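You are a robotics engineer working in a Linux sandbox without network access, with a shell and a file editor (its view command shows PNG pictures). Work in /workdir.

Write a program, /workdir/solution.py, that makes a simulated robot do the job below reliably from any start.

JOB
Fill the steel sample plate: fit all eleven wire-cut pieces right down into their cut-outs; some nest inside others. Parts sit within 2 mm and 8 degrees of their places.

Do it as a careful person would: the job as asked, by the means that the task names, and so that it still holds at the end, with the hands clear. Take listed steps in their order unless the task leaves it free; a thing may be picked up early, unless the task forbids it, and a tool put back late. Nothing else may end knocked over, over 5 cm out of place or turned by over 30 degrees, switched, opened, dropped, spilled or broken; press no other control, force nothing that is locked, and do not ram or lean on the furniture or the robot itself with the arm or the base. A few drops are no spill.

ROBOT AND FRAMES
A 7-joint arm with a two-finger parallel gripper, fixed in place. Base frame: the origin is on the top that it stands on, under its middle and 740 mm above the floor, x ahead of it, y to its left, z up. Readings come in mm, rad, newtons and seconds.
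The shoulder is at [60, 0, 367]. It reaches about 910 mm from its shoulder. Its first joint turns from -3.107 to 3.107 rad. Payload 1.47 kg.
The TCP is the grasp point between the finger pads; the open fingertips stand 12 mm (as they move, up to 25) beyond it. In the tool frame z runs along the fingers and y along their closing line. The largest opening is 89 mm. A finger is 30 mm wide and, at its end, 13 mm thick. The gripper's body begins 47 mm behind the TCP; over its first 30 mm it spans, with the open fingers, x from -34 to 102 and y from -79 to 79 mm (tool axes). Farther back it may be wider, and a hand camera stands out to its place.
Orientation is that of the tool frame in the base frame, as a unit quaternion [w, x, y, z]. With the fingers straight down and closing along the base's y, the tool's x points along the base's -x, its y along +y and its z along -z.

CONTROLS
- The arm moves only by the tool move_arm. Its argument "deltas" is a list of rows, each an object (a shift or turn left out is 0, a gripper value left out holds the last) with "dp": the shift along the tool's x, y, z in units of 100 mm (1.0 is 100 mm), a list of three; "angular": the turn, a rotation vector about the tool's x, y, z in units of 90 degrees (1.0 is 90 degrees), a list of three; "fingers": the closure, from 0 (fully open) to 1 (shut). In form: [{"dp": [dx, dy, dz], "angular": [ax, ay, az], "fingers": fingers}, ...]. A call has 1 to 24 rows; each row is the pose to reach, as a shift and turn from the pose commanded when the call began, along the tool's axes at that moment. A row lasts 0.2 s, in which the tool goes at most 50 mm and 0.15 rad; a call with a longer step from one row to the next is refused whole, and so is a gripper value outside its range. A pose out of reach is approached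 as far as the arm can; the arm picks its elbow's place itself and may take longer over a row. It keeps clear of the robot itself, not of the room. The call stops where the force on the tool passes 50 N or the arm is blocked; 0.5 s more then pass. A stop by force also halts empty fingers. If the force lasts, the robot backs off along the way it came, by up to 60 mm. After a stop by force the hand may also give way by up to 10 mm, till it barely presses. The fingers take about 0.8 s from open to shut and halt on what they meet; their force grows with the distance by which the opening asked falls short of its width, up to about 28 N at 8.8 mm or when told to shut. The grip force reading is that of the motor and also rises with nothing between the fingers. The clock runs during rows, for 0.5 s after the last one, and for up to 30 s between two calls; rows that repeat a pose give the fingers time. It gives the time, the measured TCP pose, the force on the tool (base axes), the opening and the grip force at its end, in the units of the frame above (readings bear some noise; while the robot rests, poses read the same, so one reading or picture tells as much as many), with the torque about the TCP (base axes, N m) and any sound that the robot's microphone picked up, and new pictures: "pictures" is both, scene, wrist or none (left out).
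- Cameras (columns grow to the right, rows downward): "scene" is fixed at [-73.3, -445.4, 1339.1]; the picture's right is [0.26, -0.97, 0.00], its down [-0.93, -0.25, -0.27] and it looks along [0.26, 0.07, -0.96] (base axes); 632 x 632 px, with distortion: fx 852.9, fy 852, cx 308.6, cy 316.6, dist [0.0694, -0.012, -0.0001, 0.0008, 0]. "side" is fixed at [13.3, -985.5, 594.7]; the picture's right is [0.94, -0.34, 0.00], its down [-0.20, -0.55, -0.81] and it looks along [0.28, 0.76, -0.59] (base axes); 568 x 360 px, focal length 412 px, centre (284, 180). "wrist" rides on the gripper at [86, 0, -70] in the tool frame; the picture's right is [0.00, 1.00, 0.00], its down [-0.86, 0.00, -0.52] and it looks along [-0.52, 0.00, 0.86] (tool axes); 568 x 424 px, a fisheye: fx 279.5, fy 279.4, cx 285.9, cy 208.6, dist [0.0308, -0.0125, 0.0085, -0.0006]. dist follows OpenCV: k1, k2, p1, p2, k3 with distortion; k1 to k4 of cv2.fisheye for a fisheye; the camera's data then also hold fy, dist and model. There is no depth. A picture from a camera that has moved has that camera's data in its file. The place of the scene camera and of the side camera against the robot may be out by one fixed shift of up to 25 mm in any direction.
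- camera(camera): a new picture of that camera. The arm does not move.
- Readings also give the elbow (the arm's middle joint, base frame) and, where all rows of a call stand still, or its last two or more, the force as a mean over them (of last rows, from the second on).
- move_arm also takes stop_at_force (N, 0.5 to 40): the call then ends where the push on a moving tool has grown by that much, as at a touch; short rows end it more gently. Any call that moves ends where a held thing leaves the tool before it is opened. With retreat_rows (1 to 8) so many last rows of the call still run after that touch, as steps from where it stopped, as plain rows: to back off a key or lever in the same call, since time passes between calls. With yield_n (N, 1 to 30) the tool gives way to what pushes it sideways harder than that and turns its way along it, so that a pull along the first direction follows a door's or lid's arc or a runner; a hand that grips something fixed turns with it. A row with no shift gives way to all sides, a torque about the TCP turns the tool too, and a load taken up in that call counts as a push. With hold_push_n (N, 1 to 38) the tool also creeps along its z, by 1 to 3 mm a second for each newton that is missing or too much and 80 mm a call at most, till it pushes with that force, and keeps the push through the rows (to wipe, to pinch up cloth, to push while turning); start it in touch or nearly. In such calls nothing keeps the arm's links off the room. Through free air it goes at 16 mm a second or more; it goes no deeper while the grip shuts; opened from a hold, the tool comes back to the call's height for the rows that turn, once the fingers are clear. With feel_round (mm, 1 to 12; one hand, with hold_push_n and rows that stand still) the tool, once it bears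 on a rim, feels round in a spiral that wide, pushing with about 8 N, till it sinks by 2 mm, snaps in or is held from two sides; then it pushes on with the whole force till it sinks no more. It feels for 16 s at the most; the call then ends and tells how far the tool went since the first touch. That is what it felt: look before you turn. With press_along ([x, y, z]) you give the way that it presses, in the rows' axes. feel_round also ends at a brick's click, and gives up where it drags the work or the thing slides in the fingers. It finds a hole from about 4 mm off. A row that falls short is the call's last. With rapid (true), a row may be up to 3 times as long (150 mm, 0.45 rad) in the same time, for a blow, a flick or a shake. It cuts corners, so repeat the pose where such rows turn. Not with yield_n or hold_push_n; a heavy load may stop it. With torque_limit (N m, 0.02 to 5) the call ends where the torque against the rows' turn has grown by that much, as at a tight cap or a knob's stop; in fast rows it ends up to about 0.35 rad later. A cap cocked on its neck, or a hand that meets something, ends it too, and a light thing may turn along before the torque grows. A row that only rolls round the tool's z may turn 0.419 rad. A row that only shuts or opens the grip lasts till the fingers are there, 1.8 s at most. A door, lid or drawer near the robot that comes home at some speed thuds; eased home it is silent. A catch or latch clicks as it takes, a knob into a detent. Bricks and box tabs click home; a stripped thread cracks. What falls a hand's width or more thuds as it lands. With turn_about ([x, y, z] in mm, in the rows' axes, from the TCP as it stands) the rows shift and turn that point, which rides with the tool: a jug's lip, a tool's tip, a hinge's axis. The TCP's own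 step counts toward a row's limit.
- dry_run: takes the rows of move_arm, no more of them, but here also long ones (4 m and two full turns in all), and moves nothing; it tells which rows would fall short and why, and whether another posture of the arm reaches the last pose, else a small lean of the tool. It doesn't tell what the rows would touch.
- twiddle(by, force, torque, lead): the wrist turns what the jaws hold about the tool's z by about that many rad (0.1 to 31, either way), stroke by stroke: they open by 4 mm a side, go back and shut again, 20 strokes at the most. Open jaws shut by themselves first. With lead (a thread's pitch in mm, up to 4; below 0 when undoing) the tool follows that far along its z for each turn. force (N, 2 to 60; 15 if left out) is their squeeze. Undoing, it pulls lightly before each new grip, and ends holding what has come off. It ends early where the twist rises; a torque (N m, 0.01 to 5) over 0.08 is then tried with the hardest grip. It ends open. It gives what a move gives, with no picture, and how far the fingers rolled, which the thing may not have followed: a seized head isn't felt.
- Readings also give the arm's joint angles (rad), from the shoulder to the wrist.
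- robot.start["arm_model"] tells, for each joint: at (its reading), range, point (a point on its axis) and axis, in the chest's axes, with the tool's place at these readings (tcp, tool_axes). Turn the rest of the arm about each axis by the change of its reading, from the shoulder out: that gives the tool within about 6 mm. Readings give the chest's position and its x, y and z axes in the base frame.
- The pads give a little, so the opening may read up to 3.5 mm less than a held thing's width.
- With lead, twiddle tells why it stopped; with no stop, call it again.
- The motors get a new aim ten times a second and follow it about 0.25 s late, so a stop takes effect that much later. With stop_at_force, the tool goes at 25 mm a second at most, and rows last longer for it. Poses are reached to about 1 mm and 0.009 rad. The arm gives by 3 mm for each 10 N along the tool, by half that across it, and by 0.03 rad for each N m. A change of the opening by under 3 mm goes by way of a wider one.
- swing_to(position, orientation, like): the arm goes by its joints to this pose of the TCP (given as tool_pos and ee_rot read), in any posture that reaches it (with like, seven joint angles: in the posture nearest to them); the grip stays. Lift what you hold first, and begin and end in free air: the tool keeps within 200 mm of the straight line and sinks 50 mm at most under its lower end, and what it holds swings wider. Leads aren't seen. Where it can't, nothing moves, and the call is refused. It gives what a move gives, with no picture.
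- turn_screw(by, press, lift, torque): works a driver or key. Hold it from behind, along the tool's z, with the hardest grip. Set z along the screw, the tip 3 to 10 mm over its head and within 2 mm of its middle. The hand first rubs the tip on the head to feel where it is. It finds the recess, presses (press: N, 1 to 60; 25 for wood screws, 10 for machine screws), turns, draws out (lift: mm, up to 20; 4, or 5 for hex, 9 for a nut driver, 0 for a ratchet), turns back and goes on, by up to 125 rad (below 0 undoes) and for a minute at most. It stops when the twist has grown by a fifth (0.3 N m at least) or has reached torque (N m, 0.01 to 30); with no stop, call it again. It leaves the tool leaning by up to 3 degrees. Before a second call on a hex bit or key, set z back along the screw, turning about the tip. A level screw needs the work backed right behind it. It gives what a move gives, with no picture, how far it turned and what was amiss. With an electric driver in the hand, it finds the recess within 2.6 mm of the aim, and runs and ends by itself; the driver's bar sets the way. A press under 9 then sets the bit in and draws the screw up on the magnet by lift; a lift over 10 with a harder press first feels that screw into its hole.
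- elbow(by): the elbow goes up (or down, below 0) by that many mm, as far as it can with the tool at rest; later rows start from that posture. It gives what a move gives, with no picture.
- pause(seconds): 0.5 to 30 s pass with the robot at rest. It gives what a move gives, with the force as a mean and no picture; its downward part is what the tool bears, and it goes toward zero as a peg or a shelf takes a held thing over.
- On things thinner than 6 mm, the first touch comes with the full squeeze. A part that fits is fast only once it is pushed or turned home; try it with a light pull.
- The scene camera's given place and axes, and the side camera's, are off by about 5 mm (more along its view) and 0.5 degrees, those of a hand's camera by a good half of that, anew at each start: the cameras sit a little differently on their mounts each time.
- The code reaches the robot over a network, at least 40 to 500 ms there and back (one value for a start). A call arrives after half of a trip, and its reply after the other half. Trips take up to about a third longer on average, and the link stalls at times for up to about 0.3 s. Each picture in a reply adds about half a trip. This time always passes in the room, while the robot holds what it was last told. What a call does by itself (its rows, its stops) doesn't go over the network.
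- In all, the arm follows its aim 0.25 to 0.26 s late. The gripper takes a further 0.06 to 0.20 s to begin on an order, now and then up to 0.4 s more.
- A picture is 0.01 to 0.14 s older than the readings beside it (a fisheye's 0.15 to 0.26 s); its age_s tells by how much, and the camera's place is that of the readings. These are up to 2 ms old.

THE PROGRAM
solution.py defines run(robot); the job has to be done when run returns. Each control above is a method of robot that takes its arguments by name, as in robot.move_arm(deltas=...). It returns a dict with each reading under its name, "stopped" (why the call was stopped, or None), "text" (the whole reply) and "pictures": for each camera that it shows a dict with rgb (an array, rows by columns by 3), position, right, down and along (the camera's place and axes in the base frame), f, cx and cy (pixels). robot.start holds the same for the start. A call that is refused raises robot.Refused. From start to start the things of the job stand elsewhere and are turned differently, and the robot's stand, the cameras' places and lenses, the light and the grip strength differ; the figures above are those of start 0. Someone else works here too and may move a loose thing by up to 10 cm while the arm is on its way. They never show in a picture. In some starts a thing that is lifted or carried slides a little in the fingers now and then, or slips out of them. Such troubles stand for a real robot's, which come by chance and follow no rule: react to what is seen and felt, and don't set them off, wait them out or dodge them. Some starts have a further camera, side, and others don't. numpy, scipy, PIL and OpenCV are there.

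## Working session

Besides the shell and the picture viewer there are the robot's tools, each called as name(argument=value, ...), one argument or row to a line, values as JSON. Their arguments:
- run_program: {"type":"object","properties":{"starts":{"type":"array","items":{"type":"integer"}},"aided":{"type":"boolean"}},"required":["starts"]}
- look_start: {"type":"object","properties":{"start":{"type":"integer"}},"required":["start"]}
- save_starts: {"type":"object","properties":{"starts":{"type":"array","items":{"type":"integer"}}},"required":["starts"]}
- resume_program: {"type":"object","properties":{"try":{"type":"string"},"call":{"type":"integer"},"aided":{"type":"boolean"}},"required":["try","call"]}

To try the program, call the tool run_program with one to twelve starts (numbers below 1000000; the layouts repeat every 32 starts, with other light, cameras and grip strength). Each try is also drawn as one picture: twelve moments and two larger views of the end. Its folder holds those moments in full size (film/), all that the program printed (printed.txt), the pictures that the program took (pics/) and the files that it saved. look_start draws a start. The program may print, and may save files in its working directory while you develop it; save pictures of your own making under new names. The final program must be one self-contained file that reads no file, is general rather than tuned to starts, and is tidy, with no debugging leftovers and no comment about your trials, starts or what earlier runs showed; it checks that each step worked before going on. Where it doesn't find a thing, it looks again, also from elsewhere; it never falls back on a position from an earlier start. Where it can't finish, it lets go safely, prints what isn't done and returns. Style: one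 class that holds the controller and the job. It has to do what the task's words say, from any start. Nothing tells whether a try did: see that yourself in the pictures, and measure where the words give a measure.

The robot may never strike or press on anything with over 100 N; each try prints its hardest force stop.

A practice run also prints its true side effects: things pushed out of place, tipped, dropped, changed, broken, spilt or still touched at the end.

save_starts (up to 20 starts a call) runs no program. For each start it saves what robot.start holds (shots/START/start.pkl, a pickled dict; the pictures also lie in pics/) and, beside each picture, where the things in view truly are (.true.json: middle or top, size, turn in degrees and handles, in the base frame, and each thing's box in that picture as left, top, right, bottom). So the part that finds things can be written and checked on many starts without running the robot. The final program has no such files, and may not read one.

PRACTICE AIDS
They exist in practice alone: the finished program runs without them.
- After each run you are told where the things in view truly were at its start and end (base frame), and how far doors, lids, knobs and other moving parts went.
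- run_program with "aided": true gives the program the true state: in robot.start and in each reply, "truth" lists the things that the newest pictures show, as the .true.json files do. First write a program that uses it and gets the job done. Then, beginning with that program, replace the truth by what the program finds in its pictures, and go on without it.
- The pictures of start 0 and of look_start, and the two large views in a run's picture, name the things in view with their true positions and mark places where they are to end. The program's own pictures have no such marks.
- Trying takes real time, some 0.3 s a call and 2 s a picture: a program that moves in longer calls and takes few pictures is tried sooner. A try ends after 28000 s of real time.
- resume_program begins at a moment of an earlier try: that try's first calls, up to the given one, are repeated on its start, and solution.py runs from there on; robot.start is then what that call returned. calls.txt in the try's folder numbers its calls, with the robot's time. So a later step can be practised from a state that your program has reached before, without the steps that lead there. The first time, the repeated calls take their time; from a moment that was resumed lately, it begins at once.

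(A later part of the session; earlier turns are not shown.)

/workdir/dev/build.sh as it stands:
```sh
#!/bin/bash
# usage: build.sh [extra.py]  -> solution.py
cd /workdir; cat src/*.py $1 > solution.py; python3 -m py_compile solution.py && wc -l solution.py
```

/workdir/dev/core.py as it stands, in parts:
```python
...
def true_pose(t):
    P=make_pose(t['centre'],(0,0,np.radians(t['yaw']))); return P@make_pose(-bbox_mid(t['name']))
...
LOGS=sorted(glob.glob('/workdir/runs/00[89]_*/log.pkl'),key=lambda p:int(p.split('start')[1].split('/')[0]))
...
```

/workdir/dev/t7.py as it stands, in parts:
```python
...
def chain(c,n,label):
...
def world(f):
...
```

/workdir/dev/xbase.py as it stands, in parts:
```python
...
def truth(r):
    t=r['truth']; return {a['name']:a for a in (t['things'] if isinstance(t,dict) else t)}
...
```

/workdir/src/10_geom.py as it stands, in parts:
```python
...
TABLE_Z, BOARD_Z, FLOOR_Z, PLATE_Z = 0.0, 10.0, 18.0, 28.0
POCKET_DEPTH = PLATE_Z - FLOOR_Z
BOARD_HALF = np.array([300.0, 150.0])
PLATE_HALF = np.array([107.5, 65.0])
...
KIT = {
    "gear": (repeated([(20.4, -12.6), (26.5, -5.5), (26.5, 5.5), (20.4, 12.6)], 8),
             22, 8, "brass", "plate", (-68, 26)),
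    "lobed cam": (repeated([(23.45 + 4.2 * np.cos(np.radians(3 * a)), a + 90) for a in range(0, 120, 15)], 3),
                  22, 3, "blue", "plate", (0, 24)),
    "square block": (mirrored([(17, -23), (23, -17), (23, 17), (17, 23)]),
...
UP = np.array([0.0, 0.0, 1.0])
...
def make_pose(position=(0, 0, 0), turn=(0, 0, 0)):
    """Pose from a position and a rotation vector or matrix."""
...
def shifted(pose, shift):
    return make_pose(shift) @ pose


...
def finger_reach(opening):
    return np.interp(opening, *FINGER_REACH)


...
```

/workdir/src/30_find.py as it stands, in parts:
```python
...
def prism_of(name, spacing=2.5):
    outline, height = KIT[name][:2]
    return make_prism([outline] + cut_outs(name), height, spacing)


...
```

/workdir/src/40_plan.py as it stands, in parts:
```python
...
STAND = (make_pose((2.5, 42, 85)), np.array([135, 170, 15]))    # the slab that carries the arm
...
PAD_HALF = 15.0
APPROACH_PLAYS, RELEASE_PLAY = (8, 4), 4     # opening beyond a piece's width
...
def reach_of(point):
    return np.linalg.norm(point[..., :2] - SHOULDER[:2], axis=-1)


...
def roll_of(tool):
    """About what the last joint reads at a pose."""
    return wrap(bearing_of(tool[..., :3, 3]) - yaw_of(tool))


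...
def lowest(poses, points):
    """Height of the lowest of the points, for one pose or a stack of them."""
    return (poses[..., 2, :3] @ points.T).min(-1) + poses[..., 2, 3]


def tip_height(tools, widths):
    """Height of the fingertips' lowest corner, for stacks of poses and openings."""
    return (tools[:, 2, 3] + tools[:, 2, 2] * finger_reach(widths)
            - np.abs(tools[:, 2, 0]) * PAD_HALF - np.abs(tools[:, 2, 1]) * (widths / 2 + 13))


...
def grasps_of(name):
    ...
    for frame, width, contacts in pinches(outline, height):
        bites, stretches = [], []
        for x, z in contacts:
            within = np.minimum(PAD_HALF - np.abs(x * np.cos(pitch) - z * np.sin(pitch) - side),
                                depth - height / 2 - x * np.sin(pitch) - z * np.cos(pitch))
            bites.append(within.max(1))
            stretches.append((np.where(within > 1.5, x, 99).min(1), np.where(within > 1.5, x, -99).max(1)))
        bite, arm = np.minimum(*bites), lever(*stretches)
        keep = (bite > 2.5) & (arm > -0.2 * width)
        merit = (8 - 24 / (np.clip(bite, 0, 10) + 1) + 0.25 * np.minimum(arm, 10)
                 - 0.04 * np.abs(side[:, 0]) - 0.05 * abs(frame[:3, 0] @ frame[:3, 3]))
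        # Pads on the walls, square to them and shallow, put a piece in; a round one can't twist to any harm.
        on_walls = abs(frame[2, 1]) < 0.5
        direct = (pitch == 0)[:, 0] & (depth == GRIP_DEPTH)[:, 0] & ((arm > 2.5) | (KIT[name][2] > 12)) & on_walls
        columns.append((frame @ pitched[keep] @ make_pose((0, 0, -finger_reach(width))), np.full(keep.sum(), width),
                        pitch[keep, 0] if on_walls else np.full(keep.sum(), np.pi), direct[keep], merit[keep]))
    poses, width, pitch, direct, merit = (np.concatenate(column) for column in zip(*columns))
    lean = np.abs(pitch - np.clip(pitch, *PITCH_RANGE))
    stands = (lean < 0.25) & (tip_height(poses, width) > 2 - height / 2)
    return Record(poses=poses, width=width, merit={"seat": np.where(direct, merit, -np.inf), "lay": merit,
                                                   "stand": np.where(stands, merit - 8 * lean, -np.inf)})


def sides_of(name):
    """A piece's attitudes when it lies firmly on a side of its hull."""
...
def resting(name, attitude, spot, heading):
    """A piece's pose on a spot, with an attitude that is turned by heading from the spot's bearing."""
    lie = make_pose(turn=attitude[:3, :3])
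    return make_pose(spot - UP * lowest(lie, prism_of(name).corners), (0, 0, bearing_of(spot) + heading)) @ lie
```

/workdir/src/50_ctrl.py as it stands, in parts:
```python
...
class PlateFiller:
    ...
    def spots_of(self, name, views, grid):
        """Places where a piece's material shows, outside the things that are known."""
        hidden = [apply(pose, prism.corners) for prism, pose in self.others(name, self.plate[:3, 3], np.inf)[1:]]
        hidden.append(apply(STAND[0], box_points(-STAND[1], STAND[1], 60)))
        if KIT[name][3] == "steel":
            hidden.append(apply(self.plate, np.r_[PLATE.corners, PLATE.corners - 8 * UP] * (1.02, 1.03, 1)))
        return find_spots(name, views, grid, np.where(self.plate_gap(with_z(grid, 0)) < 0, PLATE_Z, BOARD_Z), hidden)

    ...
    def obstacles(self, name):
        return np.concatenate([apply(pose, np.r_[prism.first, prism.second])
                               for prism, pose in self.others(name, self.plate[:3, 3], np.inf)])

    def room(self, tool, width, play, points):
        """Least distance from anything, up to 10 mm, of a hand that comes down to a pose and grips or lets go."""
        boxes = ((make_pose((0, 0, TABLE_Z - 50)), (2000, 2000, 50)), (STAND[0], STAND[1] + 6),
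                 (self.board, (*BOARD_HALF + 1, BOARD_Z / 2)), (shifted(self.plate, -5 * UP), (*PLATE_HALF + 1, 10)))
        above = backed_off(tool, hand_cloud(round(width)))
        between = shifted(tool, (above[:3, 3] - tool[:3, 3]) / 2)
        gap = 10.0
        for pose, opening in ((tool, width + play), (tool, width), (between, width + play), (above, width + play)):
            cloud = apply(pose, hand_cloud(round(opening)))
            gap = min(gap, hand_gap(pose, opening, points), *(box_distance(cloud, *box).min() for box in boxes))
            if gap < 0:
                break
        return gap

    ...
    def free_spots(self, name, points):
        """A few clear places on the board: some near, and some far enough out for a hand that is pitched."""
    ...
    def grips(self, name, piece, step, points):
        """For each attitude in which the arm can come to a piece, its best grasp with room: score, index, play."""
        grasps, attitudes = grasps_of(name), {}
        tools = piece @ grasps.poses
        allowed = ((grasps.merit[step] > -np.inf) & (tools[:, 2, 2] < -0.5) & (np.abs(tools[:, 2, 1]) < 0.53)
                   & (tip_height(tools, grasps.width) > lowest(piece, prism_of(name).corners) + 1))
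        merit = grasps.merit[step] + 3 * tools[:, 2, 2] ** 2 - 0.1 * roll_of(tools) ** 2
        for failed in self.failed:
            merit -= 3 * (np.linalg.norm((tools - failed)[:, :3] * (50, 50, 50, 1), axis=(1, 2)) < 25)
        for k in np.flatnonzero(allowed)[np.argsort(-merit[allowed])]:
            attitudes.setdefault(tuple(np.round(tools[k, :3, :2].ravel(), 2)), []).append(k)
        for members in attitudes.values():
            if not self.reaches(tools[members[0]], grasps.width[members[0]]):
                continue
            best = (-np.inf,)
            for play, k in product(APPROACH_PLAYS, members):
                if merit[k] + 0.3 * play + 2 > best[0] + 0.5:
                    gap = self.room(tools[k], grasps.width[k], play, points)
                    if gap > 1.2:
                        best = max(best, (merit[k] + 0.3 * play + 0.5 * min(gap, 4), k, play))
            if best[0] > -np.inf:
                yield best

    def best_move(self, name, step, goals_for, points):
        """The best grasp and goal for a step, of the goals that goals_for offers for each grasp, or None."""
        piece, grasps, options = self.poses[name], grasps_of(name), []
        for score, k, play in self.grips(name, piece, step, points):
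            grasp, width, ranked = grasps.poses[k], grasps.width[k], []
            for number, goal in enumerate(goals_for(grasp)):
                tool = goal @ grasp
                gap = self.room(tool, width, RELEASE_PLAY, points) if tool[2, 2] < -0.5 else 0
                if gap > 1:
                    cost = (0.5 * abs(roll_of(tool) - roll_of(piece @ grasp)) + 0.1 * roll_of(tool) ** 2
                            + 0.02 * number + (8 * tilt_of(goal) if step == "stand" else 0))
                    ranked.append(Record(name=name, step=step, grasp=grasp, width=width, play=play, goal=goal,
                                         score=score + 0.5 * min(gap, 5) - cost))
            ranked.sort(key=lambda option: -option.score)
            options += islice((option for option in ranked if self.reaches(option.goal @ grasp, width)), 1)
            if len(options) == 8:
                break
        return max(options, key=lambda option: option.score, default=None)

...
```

```bash
cd /workdir && python3 - <<'EOF'
def sub(path,a,b):
    s=open(path).read(); assert s.count(a)==1,(path,a); open(path,'w').write(s.replace(a,b))
p='src/40_plan.py'
sub(p,'''    stands = (lean < 0.25) & (tip_height(poses, width) > 2 - height / 2)
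    return Record(poses=poses, width=width, merit={"seat": np.where(direct, merit, -np.inf), "lay": merit,
                                                   "stand": np.where(stands, merit - 8 * lean, -np.inf)})
''','''    overhang = np.maximum(0, 2 - height / 2 - tip_height(poses, width))     # of the fingertips below its foot
    standing = np.where((lean < 0.25) & (overhang < 7), merit - 8 * lean - 0.3 * overhang, -np.inf)
    return Record(poses=poses, width=width,
                  merit={"seat": np.where(direct, merit, -np.inf), "stand": standing, "lay": merit})
''')
sub(p,'''    """Height of the fingertips' lowest corner, for stacks of poses and openings."""
    return (tools[:, 2, 3] + tools[:, 2, 2] * finger_reach(widths)
            - np.abs(tools[:, 2, 0]) * PAD_HALF - np.abs(tools[:, 2, 1]) * (widths / 2 + 13))''','''    """Height of the fingertips' lowest corner, for a pose and an opening or for stacks of them."""
    return (tools[..., 2, 3] + tools[..., 2, 2] * finger_reach(widths)
            - np.abs(tools[..., 2, 0]) * PAD_HALF - np.abs(tools[..., 2, 1]) * (widths / 2 + 13))''')
c='src/50_ctrl.py'
sub(c,'''        if KIT[name][3] == "steel":
            hidden.append''','''        if KIT[name][3] in ("steel", "black"):
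            hidden.append''')
sub(c,'''        merit = grasps.merit[step] + 3 * tools[:, 2, 2] ** 2 - 0.1 * roll_of(tools) ** 2
        for failed in self.failed:
            merit -= 3 * (np.linalg.norm((tools - failed)[:, :3] * (50, 50, 50, 1), axis=(1, 2)) < 25)
''','''        failures = sum(np.linalg.norm((tools - failed)[:, :3] * (50, 50, 50, 1), axis=(1, 2)) < 25
                       for failed in self.failed)
        allowed &= failures < 2
        merit = grasps.merit[step] + 3 * tools[:, 2, 2] ** 2 - 0.1 * roll_of(tools) ** 2 - 2 * failures
''')
sub(c,'''            for number, goal in enumerate(goals_for(grasp)):
                tool = goal @ grasp
                gap = self.room(tool, width, RELEASE_PLAY, points) if tool[2, 2] < -0.5 else 0
''','''            for number, goal in enumerate(goals_for(grasp)):
                if step == "stand":
                    goal = shifted(goal, UP * max(0, BOARD_Z + 2 - tip_height(goal @ grasp, width)))
                tool = goal @ grasp
                gap = self.room(tool, width, RELEASE_PLAY, points) if tool[2, 2] < -0.5 else 0
''')
EOF
cat > dev/t18.py <<'EOF'
from t7 import *
rng=np.random.default_rng(int(sys.argv[1]))
for s in ((4,28),(31,24))[int(sys.argv[1])]:
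    f=[f for f in LOGS if 'start%d/'%s in f][0]; c,D=world(f); print(s)
    for n in ('fir tree root','tee piece','flatted disc','star','round pin','cross','gear','lobed cam'):
        if n not in c.poses: c.poses[n]=true_pose(D.truth[n]); c.astray.discard(n)
        keep=c.poses[n]; sides=list(sides_of(n)) or [make_pose(turn=(np.pi/2,0,0))]
        if KIT[n][2]>1: sides=sides[:2]
        if n=='flatted disc': sides.append(make_pose(turn=(-np.pi/2,0,0)))
        for k,side in enumerate(sides):
            spots=c.free_spots(n,c.obstacles(n)); c.poses[n]=resting(n,side,spots[rng.integers(len(spots))],rng.uniform(0,6.3)); chain(c,n,'z%.0f r%.0f'%(c.poses[n][2,3],reach_of(c.poses[n][:3,3])))
        c.poses[n]=keep
EOF
cd dev; export OMP_NUM_THREADS=1 OPENBLAS_NUM_THREADS=1; (timeout 570 python3 t18.py 0 > /tmp/a0.txt 2>&1 &); timeout 570 python3 t18.py 1 > /tmp/a1.txt 2>&1; sleep 15; cat /tmp/a0.txt /tmp/a1.txt | sed 's/ seat(.*)//; s/ p8//g'
```

```text
4
    z21 r399 fir tree root stand(w32 p4 39>55 sc2 r442 z28 t0) 1s
    z26 r440 fir tree root stand(w28 35>55 sc7 r441 z25 t0) 2s
    z21 r329 fir tree root stand(w32 p4 39>55 sc2 r473 z28 t0) 1s
    z26 r329 fir tree root stand(w28 35>55 sc14 r455 z21 t0) 3s
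    z21 r440 tee piece lay(w22 20>45 sc17 r376 z24 t90) stand(w30 45>45 sc14 r400 z21 t0) 10s
    z25 r440 tee piece stand(w30 35>55 sc9 r441 z25 t0) 2s
    z21 r440 tee piece lay(w22 20>45 sc16 r376 z24 t90) stand(w30 35>55 sc14 r442 z21 t0) 10s
    z24 r415 tee piece stand(w30 p4 35>55 sc11 r469 z24 t0) 4s
    z18 r336 flatted disc stand(w28 35>55 sc6 r441 z26 t0) 1s
    z24 r399 flatted disc stand(w28 45>45 sc11 r421 z23 t0) 3s
    z25 r371 star stand(w34 25>55 sc8 r450 z24 t10) 3s
    z25 r310 star stand(w34 25>55 sc10 r440 z23 t10) 2s
    z17 r363 round pin stand(w14 45>45 sc9 r451 z31 t0) 2s
    z23 r340 cross stand(w25 25>55 sc13 r441 z28 t10) 2s
    z23 r340 cross stand(w27 25>55 sc8 r452 z30 t10) 2s
    z35 r329 gear stand(w53 33>55 sc9 r464 z25 t10) 5s
    z35 r292 gear stand(w51 35>55 sc15 r440 z21 t0) 4s
    z30 r440 lobed cam stand(w51 35>55 sc10 r440 z21 t0) 2s
    z30 r453 lobed cam stand(w51 35>55 sc9 r473 z21 t0) 1s
28
    z21 r342 fir tree root lay(w22 3>3 sc18 r343 z21 t90) stand(w32 p4 60>32 sc4 r342 z22 t0) 3s
    z26 r336 fir tree root stand(w28 35>55 sc7 r425 z25 t0) 1s
    z21 r414 fir tree root stand(w32 p4 60>32 sc3 r369 z22 t0) 1s
    z26 r424 fir tree root stand(w28 35>55 sc14 r426 z21 t0) 3s
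    z21 r424 tee piece lay(w22 20>45 sc16 r387 z24 t90) stand(w30 35>55 sc14 r411 z21 t0) 10s
    z25 r326 tee piece stand(w30 35>55 sc8 r425 z25 t0) 1s
    z21 r381 tee piece lay(w22 20>45 sc16 r383 z24 t90) stand(w30 45>45 sc14 r411 z21 t0) 10s
    z24 r410 tee piece stand(w30 35>55 sc14 r411 z21 t0) 4s
    z18 r326 flatted disc stand(w28 35>55 sc5 r426 z26 t0) 2s
    z24 r336 flatted disc stand(w28 45>45 sc10 r382 z23 t0) 3s
    z25 r403 star stand(w34 58>32 sc10 r326 z21 t0) 4s
    z25 r339 star stand(w34 45>45 sc11 r365 z22 t0) 4s
    z17 r336 round pin stand(w14 35>55 sc8 r441 z31 t0) 2s
    z23 r326 cross stand(w25 25>55 sc12 r425 z28 t10) 2s
    z23 r326 cross stand(w28 36>55 sc6 r425 z26 t0) 2s
    z35 r284 gear stand(w53 49>45 sc10 r299 z21 t0) 8s
    z35 r284 gear stand(w51 45>45 sc14 r383 z21 t0) 13s
    z30 r342 lobed cam stand(w51 35>55 sc9 r424 z21 t0) 2s
    z30 r382 lobed cam stand(w51 45>45 sc8 r382 z23 t0) 1s
31
    z21 r309 fir tree root stand(w32 p4 39>55 sc2 r453 z28 t0) 1s
    z26 r443 fir tree root stand(w28 35>55 sc7 r467 z25 t0) 1s
    z21 r481 fir tree root stand(w32 p4 39>55 sc3 r453 z28 t0) 1s
    z26 r443 fir tree root stand(w28 35>55 sc14 r444 z21 t0) 5s
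    z21 r335 tee piece lay(w22 10>55 sc16 r455 z24 t90) stand(w30 45>45 sc15 r386 z21 t0) 10s
    z25 r481 tee piece stand(w30 45>45 sc7 r395 z26 t0) 2s
    z21 r385 tee piece lay(w22 10>55 sc17 r455 z24 t90) stand(w30 35>55 sc14 r483 z21 t0) 10s
    z24 r385 tee piece stand(w30 35>55 sc14 r444 z21 t0) 4s
    z18 r481 flatted disc stand(w28 58>32 sc7 r406 z22 t0) 1s
    z24 r347 flatted disc stand(w28 45>45 sc10 r386 z23 t0) 3s
    z25 r353 star stand(w34 35>55 sc10 r531 z22 t0) 4s
    z25 r309 star stand(w34 25>55 sc10 r534 z23 t10) 3s
    z17 r544 round pin stand(w14 35>55 sc9 r476 z31 t0) 2s
    z23 r328 cross lay(w32 0>0 sc17 r328 z23 t90) stand(w25 45>45 sc16 r405 z26 t0) 3s
    z23 r328 cross stand(w27 35>55 sc14 r444 z26 t0) 3s
    z35 r328 gear stand(w51 35>55 sc15 r537 z21 t0) 4s
    z35 r481 gear stand(w51 45>45 sc13 r394 z21 t0) 4s
    z30 r544 lobed cam stand(w51 35>55 sc9 r501 z21 t0) 2s
    z30 r544 lobed cam stand(w51 35>55 sc10 r492 z21 t0) 1s
24
    z21 r364 fir tree root lay(w22 7>7 sc18 r315 z21 t90) stand(w32 p4 39>55 sc3 r537 z28 t0) 2s
    z26 r311 fir tree root stand(w28 35>55 sc7 r477 z25 t0) 1s
    z21 r453 fir tree root lay(w22 7>7 sc18 r368 z21 t90) stand(w32 p4 39>55 sc3 r455 z28 t0) 2s
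    z26 r335 fir tree root stand(w28 35>55 sc14 r455 z21 t0) 3s
    z21 r542 tee piece lay(w22 10>55 sc18 r522 z24 t90) stand(w30 45>45 sc14 r550 z21 t0) 10s
    z25 r335 tee piece stand(w30 35>55 sc9 r550 z25 t0) 1s
    z21 r335 tee piece lay(w22 10>55 sc18 r522 z24 t90) stand(w30 35>55 sc14 r550 z21 t0) 10s
    z24 r364 tee piece stand(w30 35>55 sc13 r550 z21 t0) 5s
    z18 r371 flatted disc stand(w28 35>55 sc5 r545 z26 t0) 2s
    z24 r364 flatted disc stand(w28 46>45 sc7 r386 z24 t0) 2s
    z25 r549 star stand(w34 58>32 sc10 r376 z21 t0) 5s
    z25 r549 star stand(w34 35>55 sc11 r549 z21 t0) 4s
    z17 r549 round pin stand(w14 45>45 sc8 r394 z31 t0) 2s
    z23 r364 cross stand(w25 35>55 sc12 r550 z26 t0) 2s
    z23 r364 cross stand(w27 35>55 sc13 r550 z26 t0) 4s
    z35 r542 gear stand(w51 35>55 sc16 r531 z21 t0) 4s
    z35 r542 gear stand(w51 35>55 sc14 r549 z21 t0) 4s
    z30 r335 lobed cam stand(w51 25>55 sc8 r537 z24 t10) 1s
    z30 r329 lobed cam stand(w51 25>55 sc7 r540 z24 t10) 1s
```

```bash
cd /workdir && sed -i 's/keep = (bite > 2.5)/keep = (bite > 3)/' src/40_plan.py && cd dev && export OMP_NUM_THREADS=1 OPENBLAS_NUM_THREADS=1 && sed -i "s/'star','round pin','cross','gear','lobed cam'/'round pin'/" t18.py && (timeout 570 python3 t18.py 0 > /tmp/a0.txt 2>&1 &); cd /workdir/dev; timeout 570 python3 t18.py 1 > /tmp/a1.txt 2>&1; sleep 10; cat /tmp/a0.txt /tmp/a1.txt | sed 's/ seat(.*)//; s/ p8//g' | grep -v -E "tee|z26 r... fir"; cd /workdir; dev/build.sh dev/trace.py
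```

```text
4
    z21 r399 fir tree root lay(w22 27>45 sc17 r347 z26 t90) stand(w28 35>55 sc14 r441 z21 t0) 9s
    z21 r329 fir tree root lay(w22 27>45 sc17 r309 z26 t90) stand(w28 35>55 sc14 r441 z21 t0) 8s
    z18 r336 flatted disc lay(w22 12>12 sc18 r377 z18 t90) lay(w22 12>12 sc18 r342 z18 t90) lay(w22 12>12 sc18 r377 z18 t90) lay(w22 12>12 sc18 r342 z18 t90) lay(w22 12>12 sc18 r377 z18 t90) 20s
    z24 r399 flatted disc stand(w28 45>45 sc11 r421 z23 t0) 3s
    z17 r427 round pin stand(w14 25>55 sc7 r481 z32 t10) 2s
28
    z21 r368 fir tree root lay(w22 27>45 sc17 r385 z26 t90) stand(w28 35>55 sc14 r426 z21 t0) 6s
    z21 r386 fir tree root lay(w22 27>45 sc17 r385 z26 t90) stand(w28 35>55 sc14 r426 z21 t0) 6s
    z18 r336 flatted disc lay(w22 0>0 sc18 r342 z18 t90) lay(w22 0>0 sc18 r353 z18 t90) lay(w22 0>0 sc18 r342 z18 t90) lay(w22 0>0 sc18 r353 z18 t90) lay(w22 0>0 sc18 r342 z18 t90) 18s
    z24 r336 flatted disc stand(w28 45>45 sc10 r382 z23 t0) 3s
    z17 r424 round pin stand(w14 45>45 sc9 r387 z31 t0) 2s
31
    z21 r309 fir tree root lay(w22 17>55 sc18 r455 z26 t90) stand(w28 45>45 sc14 r386 z21 t0) 7s
    z21 r481 fir tree root lay(w22 17>55 sc17 r455 z26 t90) stand(w28 35>55 sc14 r483 z21 t0) 8s
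    z18 r481 flatted disc lay(w22 12>12 sc17 r385 z18 t90) lay(w22 0>0 sc18 r347 z18 t90) lay(w22 0>0 sc18 r385 z18 t90) lay(w22 0>0 sc18 r347 z18 t90) lay(w22 0>0 sc18 r385 z18 t90) 18s
    z24 r347 flatted disc stand(w28 45>45 sc10 r386 z23 t0) 3s
    z17 r290 round pin stand(w14 25>55 sc7 r530 z32 t10) 2s
24
    z21 r335 fir tree root lay(w22 17>55 sc16 r465 z26 t90) stand(w28 45>45 sc14 r392 z21 t0) 8s
    z21 r364 fir tree root lay(w22 17>55 sc17 r465 z26 t90) stand(w28 35>55 sc14 r493 z21 t0) 8s
    z18 r364 flatted disc lay(w22 0>0 sc18 r354 z18 t90) lay(w22 12>12 sc18 r370 z18 t90) lay(w22 12>12 sc18 r360 z18 t90) lay(w22 12>12 sc18 r370 z18 t90) lay(w22 12>12 sc18 r360 z18 t90) 18s
    z24 r311 flatted disc stand(w28 25>55 sc9 r544 z23 t10) 3s
    z17 r549 round pin stand(w14 45>45 sc8 r381 z31 t0) 2s
1475 solution.py
```

```bash
cd /workdir && python3 - <<'EOF'
def sub(path,a,b):
    s=open(path).read(); assert s.count(a)==1,(path,a); open(path,'w').write(s.replace(a,b))
c='src/50_ctrl.py'
sub(c,'''        boxes = ((make_pose((0, 0, TABLE_Z - 50)), (2000, 2000, 50)), (STAND[0], STAND[1] + 6),
                 (self.board, (*BOARD_HALF + 1, BOARD_Z / 2)), (shifted(self.plate, -5 * UP), (*PLATE_HALF + 1, 10)))
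''','''        # The fingertips may all but touch the ground, so that is taken to be a little lower than it is.
        boxes = ((make_pose((0, 0, TABLE_Z - 50)), (2000, 2000, 49.2)), (STAND[0], STAND[1] + 6),
                 (self.board, (*BOARD_HALF + 1, BOARD_Z / 2 - 0.8)),
                 (shifted(self.plate, -5 * UP), (*PLATE_HALF + 1, POCKET_DEPTH - 0.8)))
''')
sub(c,"lowest(piece, prism_of(name).corners) + 1))","lowest(piece, prism_of(name).corners) + 0.4))")
EOF
cd dev && export OMP_NUM_THREADS=1 OPENBLAS_NUM_THREADS=1 && (timeout 570 python3 t18.py 0 > /tmp/a0.txt 2>&1 &); cd /workdir/dev; timeout 570 python3 t18.py 1 > /tmp/a1.txt 2>&1; sleep 10; cat /tmp/a0.txt /tmp/a1.txt | sed 's/ seat(.*)//; s/ p8//g' | grep -v -E "z26 r... fir|z24|z25" | cut -c1-150; cd /workdir; dev/build.sh dev/trace.py
```

```text
4
    z21 r399 fir tree root lay(w22 27>45 sc17 r347 z26 t90) stand(w28 35>55 sc15 r441 z21 t0) 12s
    z21 r329 fir tree root lay(w22 27>45 sc17 r309 z26 t90) stand(w28 35>55 sc15 r441 z21 t0) 10s
    z18 r336 flatted disc stand(w28 35>55 sc7 r441 z23 t0) 1s
    z17 r427 round pin stand(w14 35>55 sc10 r483 z31 t0) 3s
28
    z21 r368 fir tree root lay(w22 27>45 sc17 r385 z26 t90) stand(w28 35>55 sc15 r426 z21 t0) 9s
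    z21 r386 fir tree root lay(w22 27>45 sc17 r385 z26 t90) stand(w28 35>55 sc15 r426 z21 t0) 9s
    z18 r336 flatted disc stand(w28 35>55 sc6 r425 z23 t0) 1s
    z17 r424 round pin stand(w14 35>55 sc10 r411 z31 t0) 3s
31
    z21 r309 fir tree root lay(w22 17>55 sc18 r455 z26 t90) stand(w28 45>45 sc14 r386 z21 t0) 10s
    z21 r481 fir tree root lay(w22 17>55 sc17 r455 z26 t90) stand(w28 35>55 sc15 r483 z21 t0) 11s
    z18 r481 flatted disc stand(w28 58>32 sc9 r403 z21 t0) 2s
    z17 r290 round pin stand(w14 25>55 sc8 r530 z32 t10) 2s
24
    z21 r335 fir tree root lay(w22 17>55 sc16 r465 z26 t90) stand(w28 45>45 sc14 r392 z21 t0) 11s
    z21 r364 fir tree root lay(w22 17>55 sc17 r465 z26 t90) stand(w28 35>55 sc15 r493 z21 t0) 11s
    z17 r549 round pin stand(w14 35>55 sc10 r550 z31 t0) 3s
1477 solution.py
```

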